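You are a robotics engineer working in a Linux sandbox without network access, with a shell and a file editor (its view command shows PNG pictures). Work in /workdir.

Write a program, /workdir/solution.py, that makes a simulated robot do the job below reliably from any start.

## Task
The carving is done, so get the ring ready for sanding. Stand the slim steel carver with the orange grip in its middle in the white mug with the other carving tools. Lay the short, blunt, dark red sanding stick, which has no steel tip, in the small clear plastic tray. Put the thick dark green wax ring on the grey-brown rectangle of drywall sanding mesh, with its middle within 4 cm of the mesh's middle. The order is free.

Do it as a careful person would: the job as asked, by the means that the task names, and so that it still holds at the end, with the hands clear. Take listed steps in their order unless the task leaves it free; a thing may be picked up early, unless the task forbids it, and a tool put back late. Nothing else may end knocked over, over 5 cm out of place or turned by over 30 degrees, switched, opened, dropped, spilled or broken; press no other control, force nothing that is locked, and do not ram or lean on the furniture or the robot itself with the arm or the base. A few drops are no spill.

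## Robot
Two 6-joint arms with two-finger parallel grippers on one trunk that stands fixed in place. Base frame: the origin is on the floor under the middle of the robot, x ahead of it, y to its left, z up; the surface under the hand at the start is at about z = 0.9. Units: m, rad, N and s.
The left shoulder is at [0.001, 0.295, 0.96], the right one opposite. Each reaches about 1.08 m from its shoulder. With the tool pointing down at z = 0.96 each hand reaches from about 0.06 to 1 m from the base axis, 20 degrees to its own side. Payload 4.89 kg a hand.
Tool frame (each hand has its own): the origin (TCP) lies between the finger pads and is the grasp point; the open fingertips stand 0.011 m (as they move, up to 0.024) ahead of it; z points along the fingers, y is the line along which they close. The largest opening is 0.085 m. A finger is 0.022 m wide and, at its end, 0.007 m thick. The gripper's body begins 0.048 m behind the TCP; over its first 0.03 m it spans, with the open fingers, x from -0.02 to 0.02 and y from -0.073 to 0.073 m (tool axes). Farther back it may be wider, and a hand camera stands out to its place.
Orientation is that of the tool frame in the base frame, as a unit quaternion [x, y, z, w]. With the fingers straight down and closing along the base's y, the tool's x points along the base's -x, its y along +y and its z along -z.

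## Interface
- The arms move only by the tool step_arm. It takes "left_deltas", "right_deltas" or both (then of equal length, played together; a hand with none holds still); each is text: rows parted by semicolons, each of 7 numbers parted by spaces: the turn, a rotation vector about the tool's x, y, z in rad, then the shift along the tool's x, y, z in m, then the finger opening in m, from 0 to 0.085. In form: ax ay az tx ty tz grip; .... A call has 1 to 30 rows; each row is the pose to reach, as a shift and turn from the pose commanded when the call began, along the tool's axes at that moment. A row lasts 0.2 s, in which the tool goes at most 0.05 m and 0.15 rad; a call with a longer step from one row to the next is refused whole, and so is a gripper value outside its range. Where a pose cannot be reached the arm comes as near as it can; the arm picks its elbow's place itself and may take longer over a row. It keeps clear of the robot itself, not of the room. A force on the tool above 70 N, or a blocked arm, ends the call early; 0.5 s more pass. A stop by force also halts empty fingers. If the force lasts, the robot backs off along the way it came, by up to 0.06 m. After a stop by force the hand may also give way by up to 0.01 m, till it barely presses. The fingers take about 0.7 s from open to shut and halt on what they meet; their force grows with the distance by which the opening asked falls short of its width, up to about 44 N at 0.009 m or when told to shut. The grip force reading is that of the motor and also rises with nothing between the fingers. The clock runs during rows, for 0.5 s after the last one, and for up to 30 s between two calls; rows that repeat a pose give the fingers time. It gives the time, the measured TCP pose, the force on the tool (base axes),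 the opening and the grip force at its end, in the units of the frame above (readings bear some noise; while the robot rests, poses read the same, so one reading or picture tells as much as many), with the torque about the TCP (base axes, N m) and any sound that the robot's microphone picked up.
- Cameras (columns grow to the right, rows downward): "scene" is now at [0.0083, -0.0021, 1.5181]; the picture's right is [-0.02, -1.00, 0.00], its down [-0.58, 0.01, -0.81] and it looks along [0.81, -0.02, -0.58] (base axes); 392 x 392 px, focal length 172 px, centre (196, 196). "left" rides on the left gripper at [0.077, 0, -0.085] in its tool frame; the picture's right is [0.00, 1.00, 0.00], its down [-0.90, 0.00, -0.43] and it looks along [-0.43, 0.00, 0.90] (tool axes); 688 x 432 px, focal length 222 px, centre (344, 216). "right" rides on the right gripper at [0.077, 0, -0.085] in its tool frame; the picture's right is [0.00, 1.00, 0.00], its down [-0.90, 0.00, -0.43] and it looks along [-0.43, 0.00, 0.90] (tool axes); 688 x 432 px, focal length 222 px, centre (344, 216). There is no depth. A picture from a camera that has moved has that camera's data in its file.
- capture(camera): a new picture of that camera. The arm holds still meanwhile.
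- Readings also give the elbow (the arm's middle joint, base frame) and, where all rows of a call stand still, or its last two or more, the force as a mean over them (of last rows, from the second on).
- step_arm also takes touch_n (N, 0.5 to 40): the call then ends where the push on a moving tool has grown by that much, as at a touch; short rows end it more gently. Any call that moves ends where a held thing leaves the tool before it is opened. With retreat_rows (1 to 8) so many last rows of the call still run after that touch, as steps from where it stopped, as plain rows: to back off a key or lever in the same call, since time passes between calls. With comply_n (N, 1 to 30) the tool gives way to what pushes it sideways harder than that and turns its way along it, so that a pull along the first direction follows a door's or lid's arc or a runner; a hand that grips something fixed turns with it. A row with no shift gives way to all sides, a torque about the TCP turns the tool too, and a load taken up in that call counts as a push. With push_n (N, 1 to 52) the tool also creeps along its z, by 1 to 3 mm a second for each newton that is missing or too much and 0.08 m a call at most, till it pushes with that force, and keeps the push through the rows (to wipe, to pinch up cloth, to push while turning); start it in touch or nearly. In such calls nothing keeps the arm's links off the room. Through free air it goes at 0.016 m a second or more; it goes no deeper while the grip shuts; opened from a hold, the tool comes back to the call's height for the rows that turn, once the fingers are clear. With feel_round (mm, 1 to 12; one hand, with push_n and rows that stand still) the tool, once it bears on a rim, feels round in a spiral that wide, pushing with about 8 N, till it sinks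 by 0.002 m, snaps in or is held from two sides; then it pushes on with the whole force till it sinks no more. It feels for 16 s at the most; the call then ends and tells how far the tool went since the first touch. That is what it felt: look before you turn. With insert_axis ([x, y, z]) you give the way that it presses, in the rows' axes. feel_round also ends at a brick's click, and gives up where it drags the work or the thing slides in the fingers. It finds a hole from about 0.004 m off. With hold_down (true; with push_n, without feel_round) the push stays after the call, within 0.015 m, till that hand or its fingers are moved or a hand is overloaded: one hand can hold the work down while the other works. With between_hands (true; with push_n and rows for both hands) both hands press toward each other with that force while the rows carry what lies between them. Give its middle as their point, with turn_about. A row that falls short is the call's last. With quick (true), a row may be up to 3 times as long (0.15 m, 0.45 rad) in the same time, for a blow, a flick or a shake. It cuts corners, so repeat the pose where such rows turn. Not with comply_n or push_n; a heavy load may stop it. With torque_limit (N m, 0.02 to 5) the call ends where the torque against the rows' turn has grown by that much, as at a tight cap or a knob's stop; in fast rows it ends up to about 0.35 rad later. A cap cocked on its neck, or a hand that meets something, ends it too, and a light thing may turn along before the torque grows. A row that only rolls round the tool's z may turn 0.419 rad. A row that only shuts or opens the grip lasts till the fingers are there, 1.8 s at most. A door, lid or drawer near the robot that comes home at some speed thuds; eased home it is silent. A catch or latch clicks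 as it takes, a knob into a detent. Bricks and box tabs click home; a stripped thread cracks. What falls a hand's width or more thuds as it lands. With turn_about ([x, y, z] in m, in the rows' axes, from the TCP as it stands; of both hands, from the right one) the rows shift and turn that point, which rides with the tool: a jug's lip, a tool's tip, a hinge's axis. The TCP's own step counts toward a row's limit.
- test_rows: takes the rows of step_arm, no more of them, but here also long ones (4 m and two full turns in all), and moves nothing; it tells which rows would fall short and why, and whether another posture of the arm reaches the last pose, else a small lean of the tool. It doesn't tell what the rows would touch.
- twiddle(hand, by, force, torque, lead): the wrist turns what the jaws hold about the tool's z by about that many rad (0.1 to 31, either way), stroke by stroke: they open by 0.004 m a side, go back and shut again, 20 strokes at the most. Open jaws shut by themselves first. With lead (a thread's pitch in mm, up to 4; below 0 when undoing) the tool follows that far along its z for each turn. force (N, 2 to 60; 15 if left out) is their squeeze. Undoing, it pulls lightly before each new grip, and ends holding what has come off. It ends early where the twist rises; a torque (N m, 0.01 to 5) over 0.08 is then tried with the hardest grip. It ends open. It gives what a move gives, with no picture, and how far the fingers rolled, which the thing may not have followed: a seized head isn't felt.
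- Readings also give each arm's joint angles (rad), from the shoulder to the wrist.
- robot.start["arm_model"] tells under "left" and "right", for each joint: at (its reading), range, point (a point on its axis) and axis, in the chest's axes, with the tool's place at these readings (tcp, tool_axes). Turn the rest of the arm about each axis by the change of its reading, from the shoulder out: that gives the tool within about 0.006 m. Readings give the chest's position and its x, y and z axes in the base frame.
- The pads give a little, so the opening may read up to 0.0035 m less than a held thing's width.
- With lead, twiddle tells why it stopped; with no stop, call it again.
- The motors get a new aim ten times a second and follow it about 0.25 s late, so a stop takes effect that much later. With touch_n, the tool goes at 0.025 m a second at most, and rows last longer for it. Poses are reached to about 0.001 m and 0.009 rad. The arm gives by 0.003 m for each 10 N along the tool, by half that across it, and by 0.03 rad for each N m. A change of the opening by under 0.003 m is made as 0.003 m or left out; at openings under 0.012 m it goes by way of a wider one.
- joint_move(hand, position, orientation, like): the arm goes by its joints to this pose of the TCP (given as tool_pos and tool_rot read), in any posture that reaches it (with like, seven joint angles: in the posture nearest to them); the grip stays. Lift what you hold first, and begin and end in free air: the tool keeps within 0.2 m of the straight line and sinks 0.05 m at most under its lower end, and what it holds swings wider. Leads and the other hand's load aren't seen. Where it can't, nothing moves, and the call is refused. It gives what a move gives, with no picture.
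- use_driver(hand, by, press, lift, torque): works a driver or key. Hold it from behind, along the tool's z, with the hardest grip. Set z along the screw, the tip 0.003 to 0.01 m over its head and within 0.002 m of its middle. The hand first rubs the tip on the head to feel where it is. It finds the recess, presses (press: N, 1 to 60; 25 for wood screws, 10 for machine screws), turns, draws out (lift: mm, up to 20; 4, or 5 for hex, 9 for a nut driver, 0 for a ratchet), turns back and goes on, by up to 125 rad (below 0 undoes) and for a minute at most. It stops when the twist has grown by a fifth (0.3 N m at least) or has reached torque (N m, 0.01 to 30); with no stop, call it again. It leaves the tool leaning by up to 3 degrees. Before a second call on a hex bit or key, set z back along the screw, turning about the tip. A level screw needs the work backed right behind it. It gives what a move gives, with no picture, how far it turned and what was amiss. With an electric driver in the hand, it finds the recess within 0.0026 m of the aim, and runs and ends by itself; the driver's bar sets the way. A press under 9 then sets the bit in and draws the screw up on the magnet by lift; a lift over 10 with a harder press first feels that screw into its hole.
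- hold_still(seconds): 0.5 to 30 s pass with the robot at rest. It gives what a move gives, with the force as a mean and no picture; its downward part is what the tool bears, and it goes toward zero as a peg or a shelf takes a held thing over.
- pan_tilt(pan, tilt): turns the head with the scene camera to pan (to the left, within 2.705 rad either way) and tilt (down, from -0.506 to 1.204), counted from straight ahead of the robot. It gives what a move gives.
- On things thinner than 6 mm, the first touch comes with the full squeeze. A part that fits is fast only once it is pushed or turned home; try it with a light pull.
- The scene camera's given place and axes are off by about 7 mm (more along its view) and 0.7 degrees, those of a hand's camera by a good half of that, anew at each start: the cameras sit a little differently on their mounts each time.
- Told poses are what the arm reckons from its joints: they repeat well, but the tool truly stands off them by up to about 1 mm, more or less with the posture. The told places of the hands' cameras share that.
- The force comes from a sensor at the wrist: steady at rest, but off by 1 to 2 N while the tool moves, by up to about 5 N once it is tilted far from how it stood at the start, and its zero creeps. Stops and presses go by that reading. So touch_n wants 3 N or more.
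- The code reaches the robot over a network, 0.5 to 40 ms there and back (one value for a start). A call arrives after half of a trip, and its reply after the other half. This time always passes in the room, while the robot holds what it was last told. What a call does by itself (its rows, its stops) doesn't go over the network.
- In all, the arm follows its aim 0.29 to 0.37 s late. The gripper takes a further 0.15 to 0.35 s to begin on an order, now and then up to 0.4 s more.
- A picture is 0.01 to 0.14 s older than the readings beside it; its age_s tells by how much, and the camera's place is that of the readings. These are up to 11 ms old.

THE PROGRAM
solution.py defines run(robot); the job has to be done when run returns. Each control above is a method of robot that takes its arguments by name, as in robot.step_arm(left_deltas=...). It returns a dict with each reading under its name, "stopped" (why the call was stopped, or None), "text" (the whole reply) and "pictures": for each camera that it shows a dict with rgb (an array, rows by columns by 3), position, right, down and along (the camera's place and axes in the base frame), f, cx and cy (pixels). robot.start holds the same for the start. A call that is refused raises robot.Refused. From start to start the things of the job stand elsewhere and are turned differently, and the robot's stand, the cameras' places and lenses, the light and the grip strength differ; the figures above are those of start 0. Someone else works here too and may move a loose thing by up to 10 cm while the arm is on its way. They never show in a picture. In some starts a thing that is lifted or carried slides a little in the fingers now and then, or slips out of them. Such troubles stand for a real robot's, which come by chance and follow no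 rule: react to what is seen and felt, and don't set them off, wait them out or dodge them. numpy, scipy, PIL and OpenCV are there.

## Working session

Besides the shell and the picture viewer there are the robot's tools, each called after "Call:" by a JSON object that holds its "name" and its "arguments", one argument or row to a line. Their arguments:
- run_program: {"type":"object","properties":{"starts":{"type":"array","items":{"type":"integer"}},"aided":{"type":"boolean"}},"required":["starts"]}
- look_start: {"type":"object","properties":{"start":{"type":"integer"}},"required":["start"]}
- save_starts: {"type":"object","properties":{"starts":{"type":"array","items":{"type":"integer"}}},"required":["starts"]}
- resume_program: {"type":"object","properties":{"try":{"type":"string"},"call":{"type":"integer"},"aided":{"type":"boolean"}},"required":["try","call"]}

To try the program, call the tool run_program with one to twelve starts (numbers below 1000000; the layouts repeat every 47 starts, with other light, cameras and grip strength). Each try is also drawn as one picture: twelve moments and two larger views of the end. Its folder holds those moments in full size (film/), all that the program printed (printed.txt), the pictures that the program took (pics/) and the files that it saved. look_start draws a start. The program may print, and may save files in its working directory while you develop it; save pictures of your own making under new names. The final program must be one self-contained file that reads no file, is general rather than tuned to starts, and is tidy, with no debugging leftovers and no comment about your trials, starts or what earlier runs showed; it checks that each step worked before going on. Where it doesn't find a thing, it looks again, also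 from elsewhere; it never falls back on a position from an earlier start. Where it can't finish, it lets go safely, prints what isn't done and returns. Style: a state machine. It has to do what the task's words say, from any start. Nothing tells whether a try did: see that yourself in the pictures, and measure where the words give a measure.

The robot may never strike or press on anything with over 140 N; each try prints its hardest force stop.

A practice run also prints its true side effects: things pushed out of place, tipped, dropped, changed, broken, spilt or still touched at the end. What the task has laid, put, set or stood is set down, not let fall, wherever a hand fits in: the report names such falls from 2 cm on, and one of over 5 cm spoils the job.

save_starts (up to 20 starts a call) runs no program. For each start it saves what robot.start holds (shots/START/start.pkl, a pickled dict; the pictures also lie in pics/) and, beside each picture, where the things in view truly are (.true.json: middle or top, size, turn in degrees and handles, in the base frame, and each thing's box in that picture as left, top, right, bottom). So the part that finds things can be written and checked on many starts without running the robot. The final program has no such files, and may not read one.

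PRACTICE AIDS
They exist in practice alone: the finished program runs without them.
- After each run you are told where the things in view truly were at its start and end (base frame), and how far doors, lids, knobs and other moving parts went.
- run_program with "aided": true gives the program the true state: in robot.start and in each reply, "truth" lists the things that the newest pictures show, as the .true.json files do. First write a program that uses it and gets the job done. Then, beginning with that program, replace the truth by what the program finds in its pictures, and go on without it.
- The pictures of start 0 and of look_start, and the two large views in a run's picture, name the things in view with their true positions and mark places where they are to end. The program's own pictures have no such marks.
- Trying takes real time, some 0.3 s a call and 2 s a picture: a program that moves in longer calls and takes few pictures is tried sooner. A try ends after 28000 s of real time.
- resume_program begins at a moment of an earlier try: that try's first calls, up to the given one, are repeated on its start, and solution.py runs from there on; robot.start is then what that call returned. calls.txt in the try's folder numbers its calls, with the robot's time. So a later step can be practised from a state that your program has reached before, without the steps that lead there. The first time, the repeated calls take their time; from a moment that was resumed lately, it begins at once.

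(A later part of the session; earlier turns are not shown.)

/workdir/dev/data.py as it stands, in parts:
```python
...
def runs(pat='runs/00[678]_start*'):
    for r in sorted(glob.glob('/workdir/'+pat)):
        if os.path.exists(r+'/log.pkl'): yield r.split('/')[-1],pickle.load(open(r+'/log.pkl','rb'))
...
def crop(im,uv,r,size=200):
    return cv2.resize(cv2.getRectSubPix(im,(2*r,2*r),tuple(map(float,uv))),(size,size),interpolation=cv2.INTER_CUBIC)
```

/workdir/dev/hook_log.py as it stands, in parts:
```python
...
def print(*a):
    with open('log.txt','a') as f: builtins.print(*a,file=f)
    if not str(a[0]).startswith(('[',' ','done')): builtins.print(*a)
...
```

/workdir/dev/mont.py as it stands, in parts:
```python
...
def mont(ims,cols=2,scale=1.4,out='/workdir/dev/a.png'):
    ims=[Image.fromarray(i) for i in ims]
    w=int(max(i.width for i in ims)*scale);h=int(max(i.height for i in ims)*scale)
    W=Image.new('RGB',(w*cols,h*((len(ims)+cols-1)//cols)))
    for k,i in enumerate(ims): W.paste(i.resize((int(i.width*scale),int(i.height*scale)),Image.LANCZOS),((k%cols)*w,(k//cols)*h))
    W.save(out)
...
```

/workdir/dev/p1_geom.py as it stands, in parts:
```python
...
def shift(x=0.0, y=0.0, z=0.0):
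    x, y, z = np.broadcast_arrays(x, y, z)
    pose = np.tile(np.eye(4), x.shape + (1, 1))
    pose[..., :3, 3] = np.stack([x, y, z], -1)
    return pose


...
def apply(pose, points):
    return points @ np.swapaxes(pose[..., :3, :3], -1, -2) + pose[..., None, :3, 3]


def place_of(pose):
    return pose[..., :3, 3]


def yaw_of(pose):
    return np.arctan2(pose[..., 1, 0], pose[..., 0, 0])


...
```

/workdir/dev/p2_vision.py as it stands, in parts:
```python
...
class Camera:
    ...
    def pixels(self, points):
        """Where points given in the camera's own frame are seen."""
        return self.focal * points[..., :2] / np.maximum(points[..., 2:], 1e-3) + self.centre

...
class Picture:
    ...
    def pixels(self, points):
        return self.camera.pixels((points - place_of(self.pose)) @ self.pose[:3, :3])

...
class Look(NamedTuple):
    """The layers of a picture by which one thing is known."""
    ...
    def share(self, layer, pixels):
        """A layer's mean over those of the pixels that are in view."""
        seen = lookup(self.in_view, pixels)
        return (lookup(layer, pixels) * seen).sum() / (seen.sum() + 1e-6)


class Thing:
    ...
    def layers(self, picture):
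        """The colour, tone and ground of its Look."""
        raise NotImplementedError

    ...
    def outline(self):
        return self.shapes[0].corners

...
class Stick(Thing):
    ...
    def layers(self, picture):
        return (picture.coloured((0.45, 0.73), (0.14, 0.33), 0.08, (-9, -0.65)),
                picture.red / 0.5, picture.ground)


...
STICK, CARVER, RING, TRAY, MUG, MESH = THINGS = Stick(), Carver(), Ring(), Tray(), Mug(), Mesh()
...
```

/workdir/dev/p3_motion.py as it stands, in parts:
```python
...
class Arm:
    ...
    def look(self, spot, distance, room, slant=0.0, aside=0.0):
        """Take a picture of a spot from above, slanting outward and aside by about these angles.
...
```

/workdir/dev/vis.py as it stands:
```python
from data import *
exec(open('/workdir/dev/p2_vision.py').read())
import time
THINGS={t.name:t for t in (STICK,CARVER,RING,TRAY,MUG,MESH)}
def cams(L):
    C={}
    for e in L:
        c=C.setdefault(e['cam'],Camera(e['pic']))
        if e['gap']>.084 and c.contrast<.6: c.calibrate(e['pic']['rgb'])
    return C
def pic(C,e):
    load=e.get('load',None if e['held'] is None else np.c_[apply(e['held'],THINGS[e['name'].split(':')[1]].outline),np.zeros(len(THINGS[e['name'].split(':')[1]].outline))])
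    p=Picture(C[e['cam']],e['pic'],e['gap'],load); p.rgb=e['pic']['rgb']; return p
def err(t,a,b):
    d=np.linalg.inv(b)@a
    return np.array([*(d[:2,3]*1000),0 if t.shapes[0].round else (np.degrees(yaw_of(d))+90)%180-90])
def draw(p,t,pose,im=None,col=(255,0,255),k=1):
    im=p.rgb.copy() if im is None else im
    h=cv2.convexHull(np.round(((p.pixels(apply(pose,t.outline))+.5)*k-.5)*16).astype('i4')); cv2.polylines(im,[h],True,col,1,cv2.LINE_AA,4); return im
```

Call:
{"name": "run_program", "arguments": {
  "starts": [101,102,103,104,105,106,107,108]
}}

```text
start 101: the program ran to its end; ended at 203 s after 92 calls; force stops 0; side effects: none; picture: runs/010_start101/film.png
truly, at the start (base frame, m): spoon carver middle [0.581, -0.386, 0.904], turned 143.0 degrees; mug top [0.792, -0.325, 0.906], turned -135.0 degrees; sanding stick middle [0.754, -0.004, 0.908], turned -107.0 degrees; clear box top [1.01, -0.153, 0.904], turned -60.0 degrees; wax ring blank middle [0.961, 0.37, 0.902], turned -115.0 degrees; drywall sanding screen middle [0.728, -0.162, 0.9], its own corners [[0.757, -0.063, 0.9], [0.632, -0.198, 0.9], [0.7, -0.261, 0.9], [0.825, -0.127, 0.9]], 100% lying open; flat wax file middle [0.584, -0.54, 0.906], turned -133.0 degrees
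truly, at the end (base frame, m): spoon carver middle [0.785, -0.295, 0.981], turned 61.0 degrees; mug top [0.792, -0.325, 0.906], turned -135.0 degrees; sanding stick middle [1.012, -0.152, 0.912], turned 53.0 degrees; clear box top [1.01, -0.154, 0.904], turned -60.0 degrees; wax ring blank middle [0.727, -0.164, 0.907], turned -146.0 degrees; drywall sanding screen middle [0.728, -0.162, 0.9], its own corners [[0.757, -0.063, 0.9], [0.632, -0.198, 0.9], [0.7, -0.261, 0.9], [0.825, -0.127, 0.9]], 100% lying open; flat wax file middle [0.584, -0.54, 0.906], turned -133.0 degrees; round file middle [0.617, -0.564, 0.906], turned -134.0 degrees; wax ring blank middle [0.69, -0.442, 0.904], turned -135.0 degrees; wax tablet middle [0.467, -0.679, 0.906], turned -127.0 degrees; bench brush middle [0.64, -0.597, 0.909], turned -135.0 degrees; wax ring blank middle [0.718, -0.484, 0.906], turned -135.0 degrees; wax stock drawer middle [0.511, -0.53, 0.777], slid to 0.0 (shut 0.0, open 0.34); wax carver middle [0.777, -0.318, 0.972], turned -116.0 degrees; tool mug middle [0.779, -0.338, 0.948], turned -135.0 degrees; wax carver middle [0.806, -0.332, 0.972], turned -114.0 degrees
truly, parts that move: wax stock drawer slides from 0 (shut) to 340 (open) mm: 0 at the start, 0 to 0 on the way, 0 at the end; vice screw turns from 0 (shut) to 3060 (open) degrees: 0 at the start, 0 to 0 on the way, 0 at the end; ball bur turns from 0 (shut) to 360 (open) degrees: 0 at the start, 0 to 0 on the way, 0 at the end; vice jaw slides from 0 (shut) to 34 (open) mm: 0 at the start, 0 to 0 on the way, 0 at the end; pencil drawer slides from 0 (shut) to 280 (open) mm: 0 at the start, 0 to 0 on the way, 0 at the end; thumb screw turns from 0 (shut) to 360 (open) degrees: 0 at the start, 0 to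 0 on the way, 0 at the end; top stack drawer slides from 0 (shut) to 340 (open) mm: 0 at the start, 0 to 0 on the way, 0 at the end; small right drawer slides from 0 (shut) to 220 (open) mm: 0 at the start, 0 to 0 on the way, 0 at the end

start 102: the program ran to its end; ended at 209 s after 95 calls; force stops 0; side effects: none; picture: runs/010_start102/film.png
truly, at the start (base frame, m): spoon carver middle [0.534, -0.471, 0.904], turned 156.0 degrees; mug top [0.827, -0.361, 0.906], turned -135.0 degrees; sanding stick middle [0.89, -0.031, 0.908], turned 135.0 degrees; clear box top [1.05, -0.193, 0.904], turned 44.0 degrees; wax ring blank middle [0.997, 0.335, 0.902], turned -115.0 degrees; drywall sanding screen middle [0.764, -0.198, 0.9], its own corners [[0.792, -0.099, 0.9], [0.667, -0.234, 0.9], [0.735, -0.297, 0.9], [0.86, -0.162, 0.9]], 100% lying open; flat wax file middle [0.62, -0.575, 0.906], turned -133.0 degrees; wax ring blank middle [0.725, -0.477, 0.904], turned -135.0 degrees; wax carver middle [0.818, -0.376, 0.972], turned -121.0 degrees; wax carver middle [0.812, -0.354, 0.972], turned -116.0 degrees; wax carver middle [0.842, -0.367, 0.972], turned -115.0 degrees; wax carver middle [0.837, -0.347, 0.973], turned -117.0 degrees; tool mug middle [0.814, -0.374, 0.948], turned -135.0 degrees; round file middle [0.652, -0.599, 0.906], turned -134.0 degrees; wax ring blank middle [0.753, -0.52, 0.906], turned -135.0 degrees
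truly, at the end (base frame, m): spoon carver middle [0.828, -0.349, 0.975], turned 139.0 degrees; mug top [0.825, -0.359, 0.906], turned -133.0 degrees; sanding stick middle [1.048, -0.194, 0.912], turned 145.0 degrees; clear box top [1.046, -0.191, 0.904], turned 44.0 degrees; wax ring blank middle [0.763, -0.197, 0.907], turned -158.0 degrees; drywall sanding screen middle [0.764, -0.198, 0.9], its own corners [[0.792, -0.099, 0.9], [0.667, -0.234, 0.9], [0.735, -0.297, 0.9], [0.86, -0.162, 0.9]], 100% lying open; flat wax file middle [0.62, -0.575, 0.906], turned -133.0 degrees; round file middle [0.652, -0.599, 0.906], turned -134.0 degrees; wax ring blank middle [0.725, -0.477, 0.904], turned -135.0 degrees; wax tablet middle [0.502, -0.714, 0.906], turned -127.0 degrees; wax stock drawer middle [0.546, -0.565, 0.777], slid to 0.0 (shut 0.0, open 0.34); bench brush middle [0.675, -0.633, 0.909], turned -135.0 degrees; wax ring blank middle [0.753, -0.52, 0.906], turned -135.0 degrees; wax carver middle [0.816, -0.375, 0.972], turned -122.0 degrees; wax carver middle [0.81, -0.353, 0.972], turned -116.0 degrees; tool mug middle [0.813, -0.372, 0.948], turned -133.0 degrees
truly, parts that move: top stack drawer slides from 0 (shut) to 340 (open) mm: 0 at the start, 0 to 0 on the way, 0 at the end; vice screw turns from 0 (shut) to 3060 (open) degrees: 0 at the start, 0 to 0 on the way, 0 at the end; ball bur turns from 0 (shut) to 360 (open) degrees: 0 at the start, 0 to 0 on the way, 0 at the end; vice jaw slides from 0 (shut) to 34 (open) mm: 0 at the start, 0 to 0 on the way, 0 at the end; pencil drawer slides from 0 (shut) to 280 (open) mm: 0 at the start, 0 to 0 on the way, 0 at the end; small right drawer slides from 0 (shut) to 220 (open) mm: 0 at the start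, 0 to 0 on the way, 0 at the end; thumb screw turns from 0 (shut) to 360 (open) degrees: 0 at the start, 0 to 0 on the way, 0 at the end; wax stock drawer slides from 0 (shut) to 340 (open) mm: 0 at the start, 0 to 0 on the way, 0 at the end

start 103: the program ran to its end; ended at 193 s after 98 calls; force stops 0; side effects: none; picture: runs/010_start103/film.png
truly, at the start (base frame, m): spoon carver middle [0.533, -0.355, 0.904], turned -88.0 degrees; mug top [0.792, -0.325, 0.906], turned -135.0 degrees; sanding stick middle [0.979, -0.102, 0.908], turned 56.0 degrees; clear box top [0.849, -0.217, 0.904], turned -66.0 degrees; wax ring blank middle [0.961, 0.37, 0.902], turned -115.0 degrees; drywall sanding screen middle [0.728, -0.162, 0.9], its own corners [[0.757, -0.063, 0.9], [0.632, -0.198, 0.9], [0.7, -0.261, 0.9], [0.825, -0.127, 0.9]], 100% lying open; wax carver middle [0.777, -0.319, 0.972], turned -116.0 degrees; wax carver middle [0.782, -0.341, 0.972], turned -121.0 degrees; wax carver middle [0.802, -0.311, 0.973], turned -117.0 degrees; wax carver middle [0.806, -0.331, 0.972], turned -115.0 degrees; tool mug middle [0.779, -0.338, 0.948], turned -135.0 degrees; wax ring blank middle [0.69, -0.442, 0.904], turned -135.0 degrees; flat wax file middle [0.584, -0.54, 0.906], turned -133.0 degrees
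truly, at the end (base frame, m): spoon carver middle [0.794, -0.316, 0.976], turned 129.0 degrees; mug top [0.792, -0.325, 0.906], turned -135.0 degrees; sanding stick middle [0.85, -0.217, 0.912], turned 24.0 degrees; clear box top [0.849, -0.217, 0.904], turned -66.0 degrees; wax ring blank middle [0.728, -0.163, 0.907], turned -146.0 degrees; drywall sanding screen middle [0.728, -0.163, 0.9], its own corners [[0.757, -0.063, 0.9], [0.632, -0.198, 0.9], [0.7, -0.262, 0.9], [0.825, -0.127, 0.9]], 100% lying open; flat wax file middle [0.584, -0.54, 0.906], turned -133.0 degrees; round file middle [0.617, -0.564, 0.906], turned -134.0 degrees; wax ring blank middle [0.69, -0.442, 0.904], turned -135.0 degrees; wax tablet middle [0.467, -0.679, 0.906], turned -127.0 degrees; bench brush middle [0.64, -0.597, 0.909], turned -135.0 degrees; wax ring blank middle [0.718, -0.484, 0.906], turned -135.0 degrees; wax stock drawer middle [0.511, -0.53, 0.777], slid to 0.0 (shut 0.0, open 0.34); wax carver middle [0.782, -0.341, 0.972], turned -124.0 degrees; wax carver middle [0.777, -0.319, 0.972], turned -117.0 degrees; tool mug middle [0.779, -0.338, 0.948], turned -135.0 degrees
truly, parts that move: wax stock drawer slides from 0 (shut) to 340 (open) mm: 0 at the start, 0 to 0 on the way, 0 at the end; vice screw turns from 0 (shut) to 3060 (open) degrees: 0 at the start, 0 to 0 on the way, 0 at the end; ball bur turns from 0 (shut) to 360 (open) degrees: 0 at the start, 0 to 0 on the way, 0 at the end; vice jaw slides from 0 (shut) to 34 (open) mm: 0 at the start, 0 to 0 on the way, 0 at the end; top stack drawer slides from 0 (shut) to 340 (open) mm: 0 at the start, 0 to 0 on the way, 0 at the end; pencil drawer slides from 0 (shut) to 280 (open) mm: 0 at the start, 0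 to 0 on the way, 0 at the end; thumb screw turns from 0 (shut) to 360 (open) degrees: 0 at the start, 0 to 0 on the way, 0 at the end; catch tray slides from 0 (shut) to 310 (open) mm: 270 at the start, 270 to 270 on the way, 270 at the end

start 104: the program ran to its end; ended at 176 s after 90 calls; force stops 0; side effects: none; picture: runs/010_start104/film.png
truly, at the start (base frame, m): spoon carver middle [0.402, -0.353, 0.904], turned -121.0 degrees; mug top [0.721, -0.325, 0.906], turned -135.0 degrees; sanding stick middle [0.822, 0.007, 0.908], turned -75.0 degrees; clear box top [0.873, -0.216, 0.904], turned 88.0 degrees; wax ring blank middle [0.891, 0.37, 0.902], turned -115.0 degrees; drywall sanding screen middle [0.658, -0.163, 0.9], its own corners [[0.686, -0.063, 0.9], [0.561, -0.198, 0.9], [0.629, -0.262, 0.9], [0.754, -0.127, 0.9]], 100% lying open; flat wax file middle [0.514, -0.54, 0.906], turned -133.0 degrees; wax ring blank middle [0.619, -0.442, 0.904], turned -135.0 degrees; wax carver middle [0.712, -0.341, 0.972], turned -121.0 degrees; wax carver middle [0.706, -0.319, 0.972], turned -116.0 degrees; wax carver middle [0.736, -0.332, 0.972], turned -115.0 degrees; wax carver middle [0.731, -0.311, 0.973], turned -117.0 degrees; tool mug middle [0.708, -0.338, 0.948], turned -135.0 degrees; round file middle [0.546, -0.564, 0.906], turned -134.0 degrees; wax ring blank middle [0.647, -0.484, 0.906], turned -135.0 degrees; bench brush middle [0.569, -0.597, 0.909], turned -135.0 degrees
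truly, at the end (base frame, m): spoon carver middle [0.721, -0.298, 0.98], turned -174.0 degrees; mug top [0.721, -0.325, 0.906], turned -135.0 degrees; sanding stick middle [0.871, -0.215, 0.912], turned 178.0 degrees; clear box top [0.873, -0.216, 0.904], turned 88.0 degrees; wax ring blank middle [0.657, -0.163, 0.907], turned -150.0 degrees; drywall sanding screen middle [0.658, -0.163, 0.9], its own corners [[0.686, -0.063, 0.9], [0.561, -0.198, 0.9], [0.629, -0.262, 0.9], [0.754, -0.127, 0.9]], 100% lying open; flat wax file middle [0.514, -0.54, 0.906], turned -133.0 degrees; wax ring blank middle [0.619, -0.442, 0.904], turned -135.0 degrees; round file middle [0.546, -0.564, 0.906], turned -134.0 degrees; wax ring blank middle [0.647, -0.484, 0.906], turned -135.0 degrees; bench brush middle [0.569, -0.597, 0.909], turned -135.0 degrees; wax carver middle [0.711, -0.341, 0.972], turned -122.0 degrees; wax carver middle [0.706, -0.319, 0.972], turned -116.0 degrees; tool mug middle [0.708, -0.338, 0.948], turned -135.0 degrees; wax carver middle [0.736, -0.332, 0.972], turned -114.0 degrees; wax tablet middle [0.396, -0.679, 0.906], turned -127.0 degrees
truly, parts that move: vice screw turns from 0 (shut) to 3060 (open) degrees: 0 at the start, 0 to 0 on the way, 0 at the end; vice jaw slides from 0 (shut) to 34 (open) mm: 0 at the start, 0 to 0 on the way, 0 at the end; ball bur turns from 0 (shut) to 360 (open) degrees: 0 at the start, 0 to 0 on the way, 0 at the end; pencil drawer slides from 0 (shut) to 280 (open) mm: 0 at the start, 0 to 0 on the way, 0 at the end; small right drawer slides from 0 (shut) to 220 (open) mm: 0 at the start, 0 to 0 on the way, 0 at the end; thumb screw turns from 0 (shut) to 360 (open) degrees: 0 at the start, 0 to 0 on the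 way, 0 at the end; top stack drawer slides from 0 (shut) to 340 (open) mm: 0 at the start, 0 to 0 on the way, 0 at the end; micromotor switch turns from 0 (shut) to -24 (open) degrees: -0 at the start, -0 to -0 on the way, -0 at the end

start 105: the program ran to its end; ended at 199 s after 98 calls; force stops 0; side effects: none; picture: runs/010_start105/film.png
truly, at the start (base frame, m): spoon carver middle [0.536, -0.272, 0.904], turned -157.0 degrees; mug top [0.792, -0.325, 0.906], turned -135.0 degrees; sanding stick middle [0.815, -0.006, 0.908], turned -26.0 degrees; clear box top [0.907, -0.288, 0.904], turned 130.0 degrees; wax ring blank middle [0.961, 0.37, 0.902], turned -115.0 degrees; drywall sanding screen middle [0.728, -0.162, 0.9], its own corners [[0.757, -0.063, 0.9], [0.632, -0.198, 0.9], [0.7, -0.261, 0.9], [0.825, -0.127, 0.9]], 100% lying open; flat wax file middle [0.584, -0.54, 0.906], turned -133.0 degrees; wax ring blank middle [0.69, -0.442, 0.904], turned -135.0 degrees; wax carver middle [0.782, -0.341, 0.972], turned -121.0 degrees
truly, at the end (base frame, m): spoon carver middle [0.792, -0.296, 0.98], turned -171.0 degrees; mug top [0.792, -0.325, 0.906], turned -135.0 degrees; sanding stick middle [0.905, -0.287, 0.912], turned 64.0 degrees; clear box top [0.907, -0.287, 0.904], turned 131.0 degrees; wax ring blank middle [0.728, -0.165, 0.907], turned -146.0 degrees; drywall sanding screen middle [0.728, -0.162, 0.9], its own corners [[0.757, -0.063, 0.9], [0.632, -0.198, 0.9], [0.7, -0.261, 0.9], [0.825, -0.127, 0.9]], 100% lying open; flat wax file middle [0.584, -0.54, 0.906], turned -133.0 degrees; round file middle [0.617, -0.564, 0.906], turned -134.0 degrees; wax ring blank middle [0.69, -0.442, 0.904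], turned -135.0 degrees; wax tablet middle [0.467, -0.679, 0.906], turned -127.0 degrees; bench brush middle [0.64, -0.597, 0.909], turned -135.0 degrees; wax ring blank middle [0.718, -0.484, 0.906], turned -135.0 degrees; wax stock drawer middle [0.511, -0.53, 0.777], slid to 0.0 (shut 0.0, open 0.34); tool mug middle [0.779, -0.338, 0.948], turned -135.0 degrees; wax carver middle [0.806, -0.332, 0.972], turned -113.0 degrees; wax carver middle [0.802, -0.311, 0.973], turned -117.0 degrees
truly, parts that move: wax stock drawer slides from 0 (shut) to 340 (open) mm: 0 at the start, 0 to 0 on the way, 0 at the end; vice screw turns from 0 (shut) to 3060 (open) degrees: 0 at the start, 0 to 0 on the way, 0 at the end; ball bur turns from 0 (shut) to 360 (open) degrees: 0 at the start, 0 to 0 on the way, 0 at the end; vice jaw slides from 0 (shut) to 34 (open) mm: 0 at the start, 0 to 0 on the way, 0 at the end; pencil drawer slides from 0 (shut) to 280 (open) mm: 0 at the start, 0 to 0 on the way, 0 at the end; thumb screw turns from 0 (shut) to 360 (open) degrees: 0 at the start, 0 to 0 on the way, 0 at the end; small right drawer slides from 0 (shut) to 220 (open) mm: 0 at the start, 0 to 0 on the way, 0 at the end; tweezer leg turns from 0 (shut) to 5 (open) degrees: -0 at the start, -0 to -0 on the way, -0 at the end

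start 106: the program ran to its end; ended at 193 s after 91 calls; force stops 0; side effects: none; picture: runs/010_start106/film.png
truly, at the start (base frame, m): spoon carver middle [0.424, -0.36, 0.904], turned -12.0 degrees; mug top [0.792, -0.325, 0.906], turned -135.0 degrees; sanding stick middle [0.809, 0.009, 0.908], turned 35.0 degrees; clear box top [0.935, -0.392, 0.904], turned -42.0 degrees; wax ring blank middle [0.961, 0.37, 0.902], turned -115.0 degrees; drywall sanding screen middle [0.728, -0.162, 0.9], its own corners [[0.757, -0.063, 0.9], [0.632, -0.198, 0.9], [0.7, -0.261, 0.9], [0.825, -0.127, 0.9]], 100% lying open; wax carver middle [0.782, -0.341, 0.972], turned -121.0 degrees; wax carver middle [0.777, -0.319, 0.972], turned -116.0 degrees; flat wax file middle [0.584, -0.54, 0.906], turned -133.0 degrees; wax ring blank middle [0.69, -0.442, 0.904], turned -135.0 degrees; wax carver middle [0.806, -0.331, 0.972], turned -115.0 degrees; wax carver middle [0.802, -0.311, 0.973], turned -117.0 degrees; tool mug middle [0.779, -0.338, 0.948], turned -135.0 degrees; round file middle [0.617, -0.564, 0.906], turned -134.0 degrees; wax ring blank middle [0.718, -0.484, 0.906], turned -135.0 degrees
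truly, at the end (base frame, m): mug top [0.792, -0.325, 0.906], turned -135.0 degrees; sanding stick middle [0.933, -0.392, 0.912], turned 35.0 degrees; clear box top [0.935, -0.392, 0.904], turned -42.0 degrees; wax ring blank middle [0.728, -0.163, 0.907], turned -147.0 degrees; drywall sanding screen middle [0.728, -0.162, 0.9], its own corners [[0.757, -0.063, 0.9], [0.632, -0.198, 0.9], [0.7, -0.261, 0.9], [0.825, -0.127, 0.9]], 100% lying open; flat wax file middle [0.584, -0.54, 0.906], turned -133.0 degrees; round file middle [0.617, -0.564, 0.906], turned -134.0 degrees; wax ring blank middle [0.69, -0.442, 0.904], turned -135.0 degrees; wax tablet middle [0.467, -0.679, 0.906], turned -127.0 degrees; bench brush middle [0.64, -0.597, 0.909], turned -135.0 degrees; wax ring blank middle [0.718, -0.484, 0.906], turned -135.0 degrees; wax stock drawer middle [0.511, -0.53, 0.777], slid to 0.0 (shut 0.0, open 0.34); wax carver middle [0.782, -0.341, 0.972], turned -119.0 degrees; wax carver middle [0.777, -0.319, 0.972], turned -115.0 degrees; tool mug middle [0.779, -0.338, 0.948], turned -135.0 degrees; wax carver middle [0.806, -0.332, 0.972], turned -115.0 degrees
truly, parts that move: wax stock drawer slides from 0 (shut) to 340 (open) mm: 0 at the start, 0 to 0 on the way, 0 at the end; vice screw turns from 0 (shut) to 3060 (open) degrees: 0 at the start, 0 to 0 on the way, 0 at the end; ball bur turns from 0 (shut) to 360 (open) degrees: 0 at the start, 0 to 0 on the way, 0 at the end; vice jaw slides from 0 (shut) to 34 (open) mm: 0 at the start, 0 to 0 on the way, 0 at the end; pencil drawer slides from 0 (shut) to 280 (open) mm: 0 at the start, 0 to 0 on the way, 0 at the end; thumb screw turns from 0 (shut) to 360 (open) degrees: 0 at the start, 0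 to 0 on the way, 0 at the end; small right drawer slides from 0 (shut) to 220 (open) mm: 0 at the start, 0 to 0 on the way, 0 at the end; top stack drawer slides from 0 (shut) to 340 (open) mm: 0 at the start, 0 to 0 on the way, 0 at the end

start 107: the program ran to its end; ended at 230 s after 114 calls; force stops 0; side effects: none; picture: runs/010_start107/film.png
truly, at the start (base frame, m): spoon carver middle [0.557, -0.506, 0.904], turned -140.0 degrees; mug top [0.792, -0.396, 0.906], turned -135.0 degrees; sanding stick middle [0.974, -0.17, 0.908], turned 5.0 degrees; clear box top [0.909, -0.269, 0.904], turned -161.0 degrees; wax ring blank middle [0.961, 0.299, 0.902], turned -115.0 degrees; drywall sanding screen middle [0.728, -0.233, 0.9], its own corners [[0.757, -0.134, 0.9], [0.632, -0.269, 0.9], [0.7, -0.332, 0.9], [0.825, -0.198, 0.9]], 100% lying open; flat wax file middle [0.584, -0.611, 0.906], turned -133.0 degrees
truly, at the end (base frame, m): spoon carver middle [0.792, -0.422, 0.981], turned -4.0 degrees; mug top [0.792, -0.396, 0.906], turned -135.0 degrees; sanding stick middle [0.901, -0.271, 0.92], turned -90.0 degrees; clear box top [0.909, -0.269, 0.904], turned -161.0 degrees; wax ring blank middle [0.729, -0.233, 0.907], turned -162.0 degrees; drywall sanding screen middle [0.728, -0.233, 0.9], its own corners [[0.757, -0.134, 0.9], [0.632, -0.269, 0.9], [0.7, -0.332, 0.9], [0.825, -0.198, 0.9]], 100% lying open; flat wax file middle [0.584, -0.611, 0.906], turned -133.0 degrees; wax ring blank middle [0.69, -0.513, 0.904], turned -135.0 degrees; round file middle [0.617, -0.634, 0.906], turned -134.0 degrees; wax carver middle [0.782, -0.411, 0.972], turned -122.0 degrees; wax ring blank middle [0.718, -0.555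, 0.906], turned -135.0 degrees; wax carver middle [0.777, -0.389, 0.973], turned -112.0 degrees; wax stock drawer middle [0.511, -0.6, 0.777], slid to 0.0 (shut 0.0, open 0.34); tool mug middle [0.779, -0.409, 0.948], turned -135.0 degrees; bench brush middle [0.64, -0.668, 0.909], turned -135.0 degrees; wax carver middle [0.806, -0.402, 0.972], turned -115.0 degrees
truly, parts that move: vice screw turns from 0 (shut) to 3060 (open) degrees: 0 at the start, 0 to 0 on the way, 0 at the end; top stack drawer slides from 0 (shut) to 340 (open) mm: 0 at the start, 0 to 0 on the way, 0 at the end; vice jaw slides from 0 (shut) to 34 (open) mm: 0 at the start, 0 to 0 on the way, 0 at the end; ball bur turns from 0 (shut) to 360 (open) degrees: 0 at the start, 0 to 0 on the way, 0 at the end; pencil drawer slides from 0 (shut) to 280 (open) mm: 0 at the start, 0 to 0 on the way, 0 at the end; tweezer leg turns from 0 (shut) to 5 (open) degrees: -0 at the start, -0 to -0 on the way, -0 at the end; small right drawer slides from 0 (shut) to 220 (open) mm: 0 at the start, 0 to 0 on the way, 0 at the end; micromotor dial turns from 0 (shut) to 180 (open) degrees: 0 at the start, 0 to 0 on the way, 0 at the end

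start 108: the program ran to its end; ended at 207 s after 97 calls; force stops 0; side effects: none; picture: runs/010_start108/film.png
truly, at the start (base frame, m): spoon carver middle [0.61, -0.497, 0.904], turned -162.0 degrees; mug top [0.863, -0.325, 0.906], turned -135.0 degrees; sanding stick middle [0.869, 0.048, 0.908], turned -15.0 degrees; clear box top [1.087, -0.206, 0.904], turned -133.0 degrees; wax ring blank middle [1.032, 0.37, 0.902], turned -115.0 degrees; drywall sanding screen middle [0.799, -0.162, 0.9], its own corners [[0.828, -0.063, 0.9], [0.702, -0.198, 0.9], [0.77, -0.261, 0.9], [0.896, -0.127, 0.9]], 100% lying open; flat wax file middle [0.655, -0.54, 0.906], turned -133.0 degrees
truly, at the end (base frame, m): mug top [0.863, -0.325, 0.906], turned -135.0 degrees; sanding stick middle [1.096, -0.216, 0.912], turned -36.0 degrees; clear box top [1.087, -0.205, 0.904], turned -133.0 degrees; wax ring blank middle [0.8, -0.163, 0.907], turned -150.0 degrees; drywall sanding screen middle [0.799, -0.162, 0.9], its own corners [[0.828, -0.063, 0.9], [0.702, -0.198, 0.9], [0.77, -0.261, 0.9], [0.896, -0.127, 0.9]], 100% lying open; flat wax file middle [0.655, -0.54, 0.906], turned -133.0 degrees; wax tablet middle [0.538, -0.679, 0.906], turned -127.0 degrees; round file middle [0.688, -0.564, 0.906], turned -134.0 degrees; wax stock drawer middle [0.581, -0.53, 0.777], slid to 0.0 (shut 0.0, open 0.34); wax ring blank middle [0.76, -0.442, 0.904], turned -135.0 degrees; bench brush middle [0.711, -0.597, 0.909], turned -135.0 degrees; scale power button middle [0.443, -0.778, 0.919], slid to -0.0 (shut 0.0, open 0.002); wax ring blank middle [0.789, -0.484, 0.906], turned -135.0 degrees
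truly, parts that move: wax stock drawer slides from 0 (shut) to 340 (open) mm: 0 at the start, 0 to 0 on the way, 0 at the end; top stack drawer slides from 0 (shut) to 340 (open) mm: 0 at the start, 0 to 0 on the way, 0 at the end; vice screw turns from 0 (shut) to 3060 (open) degrees: 0 at the start, 0 to 0 on the way, 0 at the end; ball bur turns from 0 (shut) to 360 (open) degrees: 0 at the start, 0 to 0 on the way, 0 at the end; vice jaw slides from 0 (shut) to 34 (open) mm: 0 at the start, 0 to 0 on the way, 0 at the end; pencil drawer slides from 0 (shut) to 280 (open) mm: 0 at the start, 0 to 0 on the way, 0 at the end; thumb screw turns from 0 (shut) to 360 (open) degrees: 0 at the start, 0 to 0 on the way, 0 at the end; small right drawer slides from 0 (shut) to 220 (open) mm: 0 at the start, 0 to 0 on the way, 0 at the end
```

```bash
cd /workdir; head -32 runs/010_start107/log.txt; for s in 101 102 103 104 105 106 107 108; do echo $s $(grep prerel runs/010_start$s/log.txt | sed 's/prerelease/|/') $(grep -c '^done' runs/010_start$s/log.txt); done; grep -h 'sound\|hear' runs/010_*/log.txt
```

```text
[25s cpu7.3 pic5] survey:sanding stick p=[ 0.809 -0.326  1.089] z=[-0.01 -0.04 -1.  ] gap=0.0850
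[30s cpu0.7 pic7] prepare:sanding stick p=[ 0.891 -0.156  1.021] z=[ 0.14  0.02 -0.99] gap=0.0850
[34s cpu0.8 pic8] approach:sanding stick p=[ 0.966 -0.178  0.986] z=[ 0.12  0.43 -0.89] gap=0.0506
   feel True short [ 0.0004 -0.0005  0.0051] tip 0.9001 roll -10 q [ 0.4  -1.65] 
[46s cpu0.1 pic9] take:sanding stick p=[ 0.97  -0.177  0.966] z=[ 0.13  0.44 -0.89] gap=0.0122
[51s cpu0.4 pic11] carry:sanding stick p=[ 0.896 -0.27   0.975] z=[ 0.37  0.09 -0.93] gap=0.0122
   feel True short [-0.0001  0.0004  0.0147] tip 0.92 roll 3 q [ 1.2 -0.1] 
[60s cpu0.6 pic12] set_down:sanding stick p=[ 0.923 -0.347  1.102] z=[ 0.52  0.02 -0.85] gap=0.0122
[73s cpu0.9 pic15] carry:sanding stick p=[ 0.894 -0.269  0.979] z=[ 0.35  0.05 -0.93] gap=0.0122
   feel True short [-0.0001  0.0002  0.0131] tip 0.9241 roll 0 q [ 1.19 -0.11] 
   prerelease 1.0 0.53 0.006
[81s cpu0.0 pic16] set_down:sanding stick p=[ 0.879 -0.271  0.988] z=[ 0.36  0.05 -0.93] gap=0.0227
[91s cpu1.8 pic19] check:sanding stick p=[ 0.845 -0.186  1.004] z=[ 0.18 -0.3  -0.94] gap=0.0850
[98s cpu0.7 pic21] prepare:carver p=[ 0.587 -0.49   1.024] z=[-0.23 -0.13 -0.96] gap=0.0850
[101s cpu0.1 pic22] approach:carver p=[ 0.579 -0.488  0.98 ] z=[-0.48 -0.42 -0.77] gap=0.0506
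   feel True short [ 0.0002 -0.0006  0.0071] tip 0.9002 roll 0 q [ 1.59 -0.73] 
[112s cpu0.1 pic23] take:carver p=[ 0.577 -0.489  0.962] z=[-0.49 -0.42 -0.77] gap=0.0070
[122s cpu4.7 pic24] carry:carver p=[ 0.799 -0.412  1.14 ] z=[ 0.01 -0.69 -0.72] gap=0.0070
   feel False short [-0.     -0.0009  0.0007] tip 0.9931 roll 1 q [1.12 1.68] 
   prerelease 0.02 0.78 0.0042
[136s cpu0.0 pic25] set_down:carver p=[ 0.799 -0.372  1.047] z=[ 0.   -0.69 -0.72] gap=0.0182
[140s cpu0.2 pic26] check:carver p=[ 0.776 -0.467  1.089] z=[ 0.01  0.04 -1.  ] gap=0.0850
[154s cpu1.7 pic28] survey:ring p=[0.9   0.36  1.089] z=[ 0.3  -0.   -0.96] gap=0.0850
[166s cpu0.8 pic31] prepare:ring p=[0.948 0.398 0.969] z=[ 0.24 -0.41 -0.88] gap=0.0850
[187s cpu5.6 pic35] approach:ring p=[0.962 0.296 0.98 ] z=[ 0.21  0.42 -0.88] gap=0.0506
   feel False short [ 0.      0.0001 -0.0001] tip 0.8984 roll -2 q [ 0.53 -2.05] 
[197s cpu0.1 pic36] take:ring p=[0.962 0.296 0.959] z=[ 0.21  0.42 -0.88] gap=0.0269
[202s cpu0.1 pic37] carry:ring p=[ 0.727 -0.236  0.969] z=[ 0.46  0.13 -0.88] gap=0.0269
   feel False short [-0.0001  0.0004  0.0004] tip 0.908 roll 0 q [ 0.47 -2.19] 
   prerelease 0.95 0.54 0.0007
[209s cpu0.0 pic38] set_down:ring p=[ 0.709 -0.24   0.97 ] z=[ 0.46  0.13 -0.88] gap=0.0381
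[212s cpu0.4 pic39] check:ring p=[ 0.667 -0.254  1.05 ] z=[ 0.3  -0.04 -0.95] gap=0.0850
101 | 0.5 0.59 0.0074 | 0.0 0.78 0.0035 | 1.0 0.53 0.0014 3
102 | 1.0 0.72 0.0007 | 0.15 0.75 0.0055 | 0.89 0.56 0.0004 3
103 | 1.0 0.37 0.006 | 0.09 0.78 0.0055 | 1.0 0.53 0.0003 3
104 | 0.43 0.56 0.0044 | 0.0 0.78 0.0027 | 1.0 0.53 0.0009 3
105 | 0.58 0.56 0.0035 | 0.1 0.78 0.0035 | 1.0 0.53 0.0013 3
106 | 0.63 0.57 0.0039 | 0.19 0.78 0.003 | 1.0 0.53 0.0013 3
107 | 1.0 0.53 0.006 | 0.02 0.78 0.0042 | 0.95 0.54 0.0007 3
108 | 0.58 0.72 0.004 | 0.21 0.78 0.0052 | 1.0 0.53 0.0003 3
```

```bash
cd /workdir/dev; export OMP_NUM_THREADS=1; cat > show.py <<'E'
"""show.py run_start thing R idx... : crops round a thing's believed pose with outlines"""
from vis import *
n,s=sys.argv[1].split('_'); r,L=next(runs(f'runs/{int(n):03d}_start{s}')); C=cams(L)
t=[v for k,v in THINGS.items() if sys.argv[2] in k][0]; ims=[]
for k in map(int,sys.argv[4:]):
    e=L[k]; p=pic(C,e); at=L[min(k+1,len(L)-1)]['at']; im=None
    for nn,T in at.items():
        if nn==t.name: im=draw(p,THINGS[nn],T,im)
    h=L[min(k+1,len(L)-1)]['held']
    if e['held'] is not None: im=draw(p,THINGS[e['name'].split(':')[1]],p.tool@(e['held'] if h is None else h),im,(0,255,255))
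    ims.append(crop(im,p.pixels(apply(at[t.name],t.outline)).mean(0),int(sys.argv[3]),320))
    print(k,e['name'],np.round(place_of(at[t.name])*1000,1),round(float(np.degrees(yaw_of(at[t.name]))),1))
mont(ims,min(5,len(ims)),1)
E
python3 show.py 10_107 tray 110 5 10 11 12 13 14 16 17 18 39
```

```text
5 prepare:sanding stick [ 908.7 -268.4  900. ] 18.7
10 carry:sanding stick [ 908.7 -268.4  900. ] 18.7
11 set_down:sanding stick [ 907.4 -267.4  900. ] 18.9
12 carry:sanding stick [ 907.4 -267.4  900. ] 18.9
13 carry:sanding stick [ 907.5 -267.4  900. ] 19.1
14 carry:sanding stick [ 907.5 -267.4  900. ] 19.1
16 check:sanding stick [ 908.6 -268.3  900. ] 18.4
17 check:sanding stick [ 908.3 -267.4  900. ] 18.1
18 check:sanding stick [ 908.6 -269.5  900. ] 18.1
39 review:ring [ 908.5 -268.3  900. ] 18.4
```

View /workdir/dev/a.png

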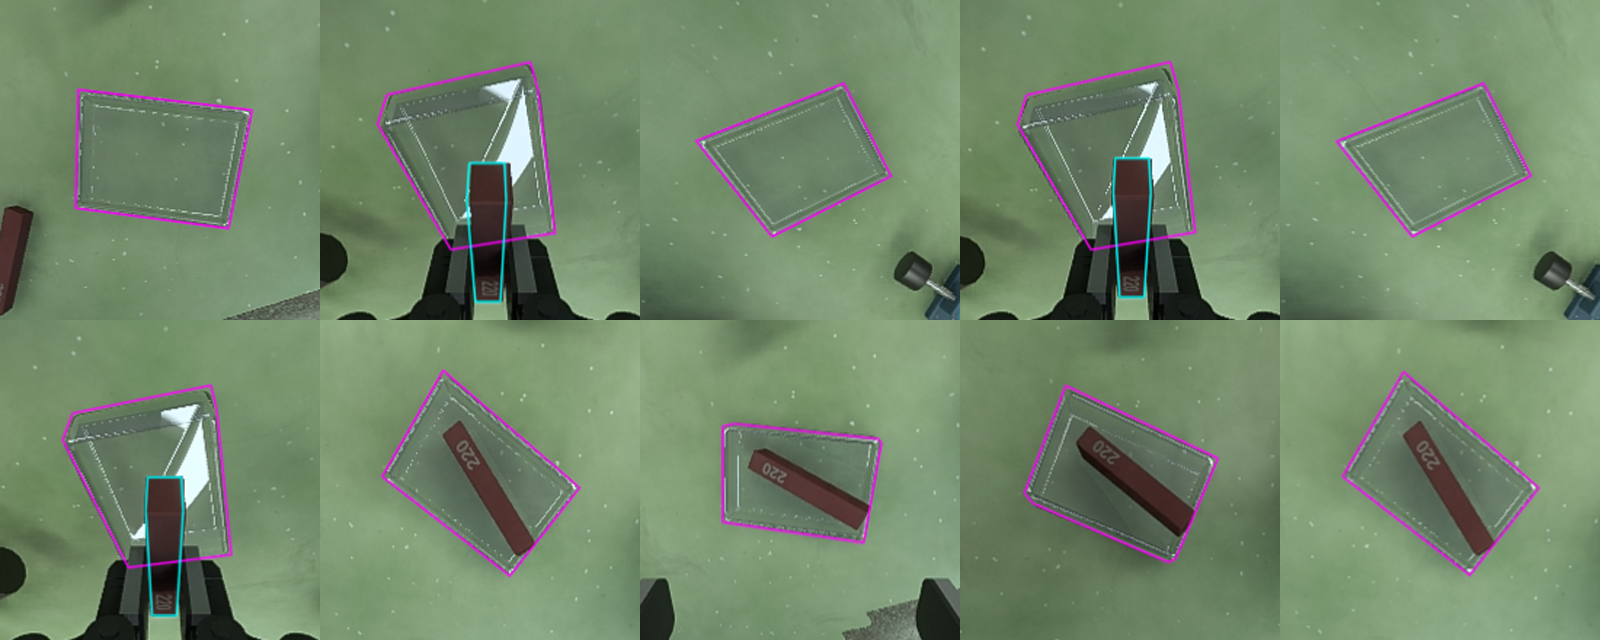

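```bash
cd /workdir/dev; export OMP_NUM_THREADS=1; cat > t15.py <<'E'
from vis import *
for r,L in runs('runs/'+sys.argv[1]):
    o=[]
    for k,e in enumerate(L):
        th=e['name'].split(':')[1]
        if e['held'] is None or th=='ring': continue
        if e['name'].startswith('take'): h0=e['held']; o.append(f"| {th[:2]} pitch {np.degrees(np.arcsin(h0[2,0])):.0f}:"); continue
        d=np.linalg.inv(h0)@e['held']; m=THINGS[th].outline.mean(0); c=(apply(d,m[None])[0]-m)*1000
        o.append(f"{c[0]:.1f},{c[2]:.1f},{np.degrees(d[0,2]):.0f} ")
    print(r,*o)
E
python3 t15.py '010*'; cat > t16.py <<'E'
from vis import *
r,L=next(runs('runs/010_start107')); C=cams(L); h0=L[8]['held']; ims=[]
for k in (7,8,9,10,15):
    e=L[k]; p=pic(C,e); T=p.tool@h0 if k>7 else L[8]['at']['sanding stick']
    im=cv2.resize(p.rgb,None,fx=3,fy=3,interpolation=cv2.INTER_CUBIC); im=(255*(im/255.)**.6).astype('u1')
    im=draw(p,STICK,T,im,k=3)
    ims.append(cv2.getRectSubPix(im,(300,480),tuple(map(float,3*p.pixels(apply(T,STICK.outline)).mean(0)))))
mont(ims,5,1)
E
python3 t16.py
```

```text
010_start101 | sa pitch 15: -0.1,-0.3,-0  -0.1,-0.8,0  | ca pitch -40: -0.3,-0.1,0  -0.5,0.2,0 
010_start102 | sa pitch -25: -0.5,-1.2,-1  -0.3,-3.6,-3  | ca pitch -30: 1.1,0.0,-1  1.2,0.4,-1  1.2,0.4,-1  1.2,0.4,-1 
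010_start103 | sa pitch 25: 0.4,-0.7,2  0.2,-0.8,1  | ca pitch -40: 0.5,-0.1,0  0.5,-0.1,0 
010_start104 | sa pitch 0: 2.7,-3.6,0  2.7,-3.6,0  | ca pitch -40: -0.4,-1.5,-1  0.2,-1.6,-1 
010_start105 | sa pitch 0: 1.9,-3.0,-0  1.9,-2.8,-1  | ca pitch -40: 0.3,-0.6,-0  0.6,-0.1,-0 
010_start106 | sa pitch -0: 1.5,-1.8,0  1.5,-1.8,0  | ca pitch -40: 0.5,-0.5,0  1.3,1.1,1 
010_start107 | sa pitch 25: 3.1,3.0,-9  5.7,-2.0,-3  5.7,-2.0,-3  5.7,-2.0,-3  7.9,-5.7,-4  7.9,-5.7,-4  7.6,-6.8,-4  | ca pitch -40: 0.2,0.4,0  0.2,0.4,0 
010_start108 | sa pitch -35: -0.8,-0.8,0  -0.8,-0.8,0  | ca pitch -40: -0.8,0.4,0  -0.8,0.4,0 
```

View /workdir/dev/a.png

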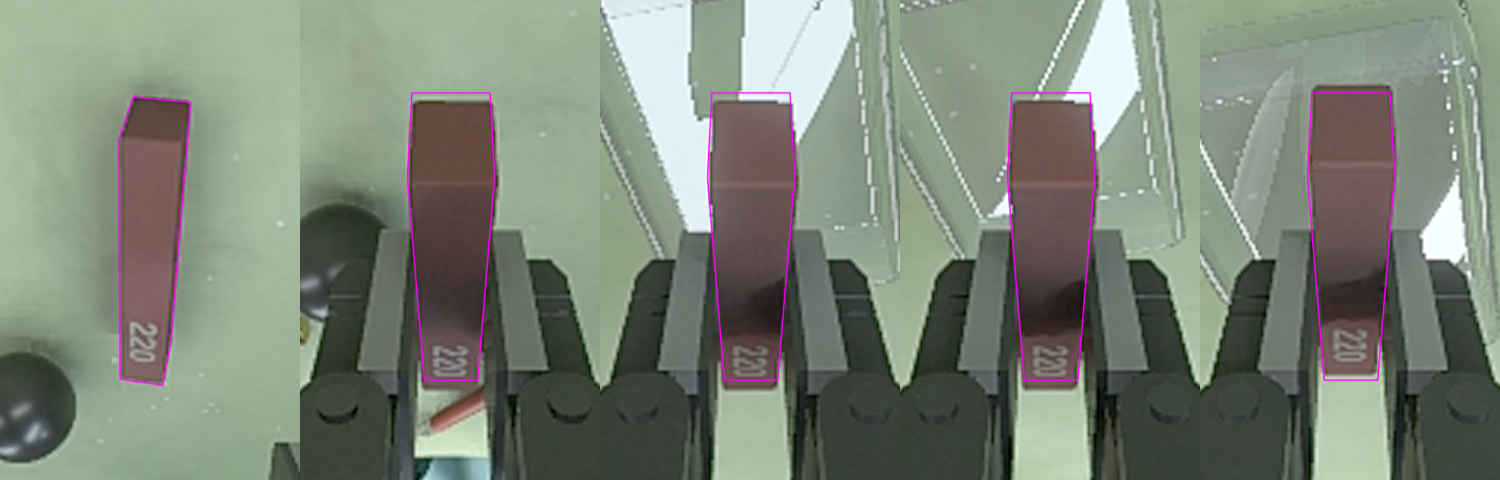

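```bash
cd /workdir/dev; export OMP_NUM_THREADS=1; cat > t16.py <<'E'
from vis import *
ims=[]
for r,L in runs('runs/010_start10[1-6]'):
    C=cams(L)
    for k,e in enumerate(L):
        if e['name']=='set_down:carver':
            p=pic(C,e); ims.append(draw(p,MUG,e['at']['mug'])); look=Look(p,p.in_view,*MUG.layers(p))
            print(r,[round(float(look.share(look.colour,p.pixels(apply(shift(*d)@e['at']['mug'],MUG.shapes[0].face)))),2) for d in [(0,0),(.02,0),(0,.02),(-.02,0),(0,-.02)]])
mont(ims,3,.75)
E
python3 t16.py; grep -A6 take:carver ../runs/010_start102/log.txt
```

```text
010_start101 [0.53, 0.06, 0.0, 0.08, 0.07]
010_start102 [0.63, 0.46, 0.54, 0.51, 0.65]
010_start103 [0.66, 0.34, 0.14, 0.2, 0.09]
010_start104 [0.07, 0.08, 0.0, 0.08, 0.0]
010_start105 [0.66, 0.24, 0.06, 0.02, 0.03]
010_start106 [0.63, 0.16, 0.01, 0.02, 0.04]
[92s cpu0.1 pic16] take:carver p=[ 0.554 -0.481  0.962] z=[-0.46  0.21 -0.86] gap=0.0071
[113s cpu7.8 pic19] carry:carver p=[ 0.806 -0.324  1.136] z=[ 0.42 -0.74 -0.53] gap=0.0071
   feel True short [-0.0004 -0.001   0.0022] tip 0.9919 roll 0 q [1.45 1.03] 
   prerelease 0.15 0.75 0.0055
[127s cpu0.0 pic20] set_down:carver p=[ 0.788 -0.294  1.035] z=[ 0.42 -0.74 -0.53] gap=0.0184
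[132s cpu0.3 pic21] check:carver p=[ 0.814 -0.432  1.088] z=[ 0.01  0.05 -1.  ] gap=0.0850
[145s cpu1.7 pic23] survey:ring p=[0.901 0.36  1.089] z=[ 0.3  -0.   -0.95] gap=0.0850
```

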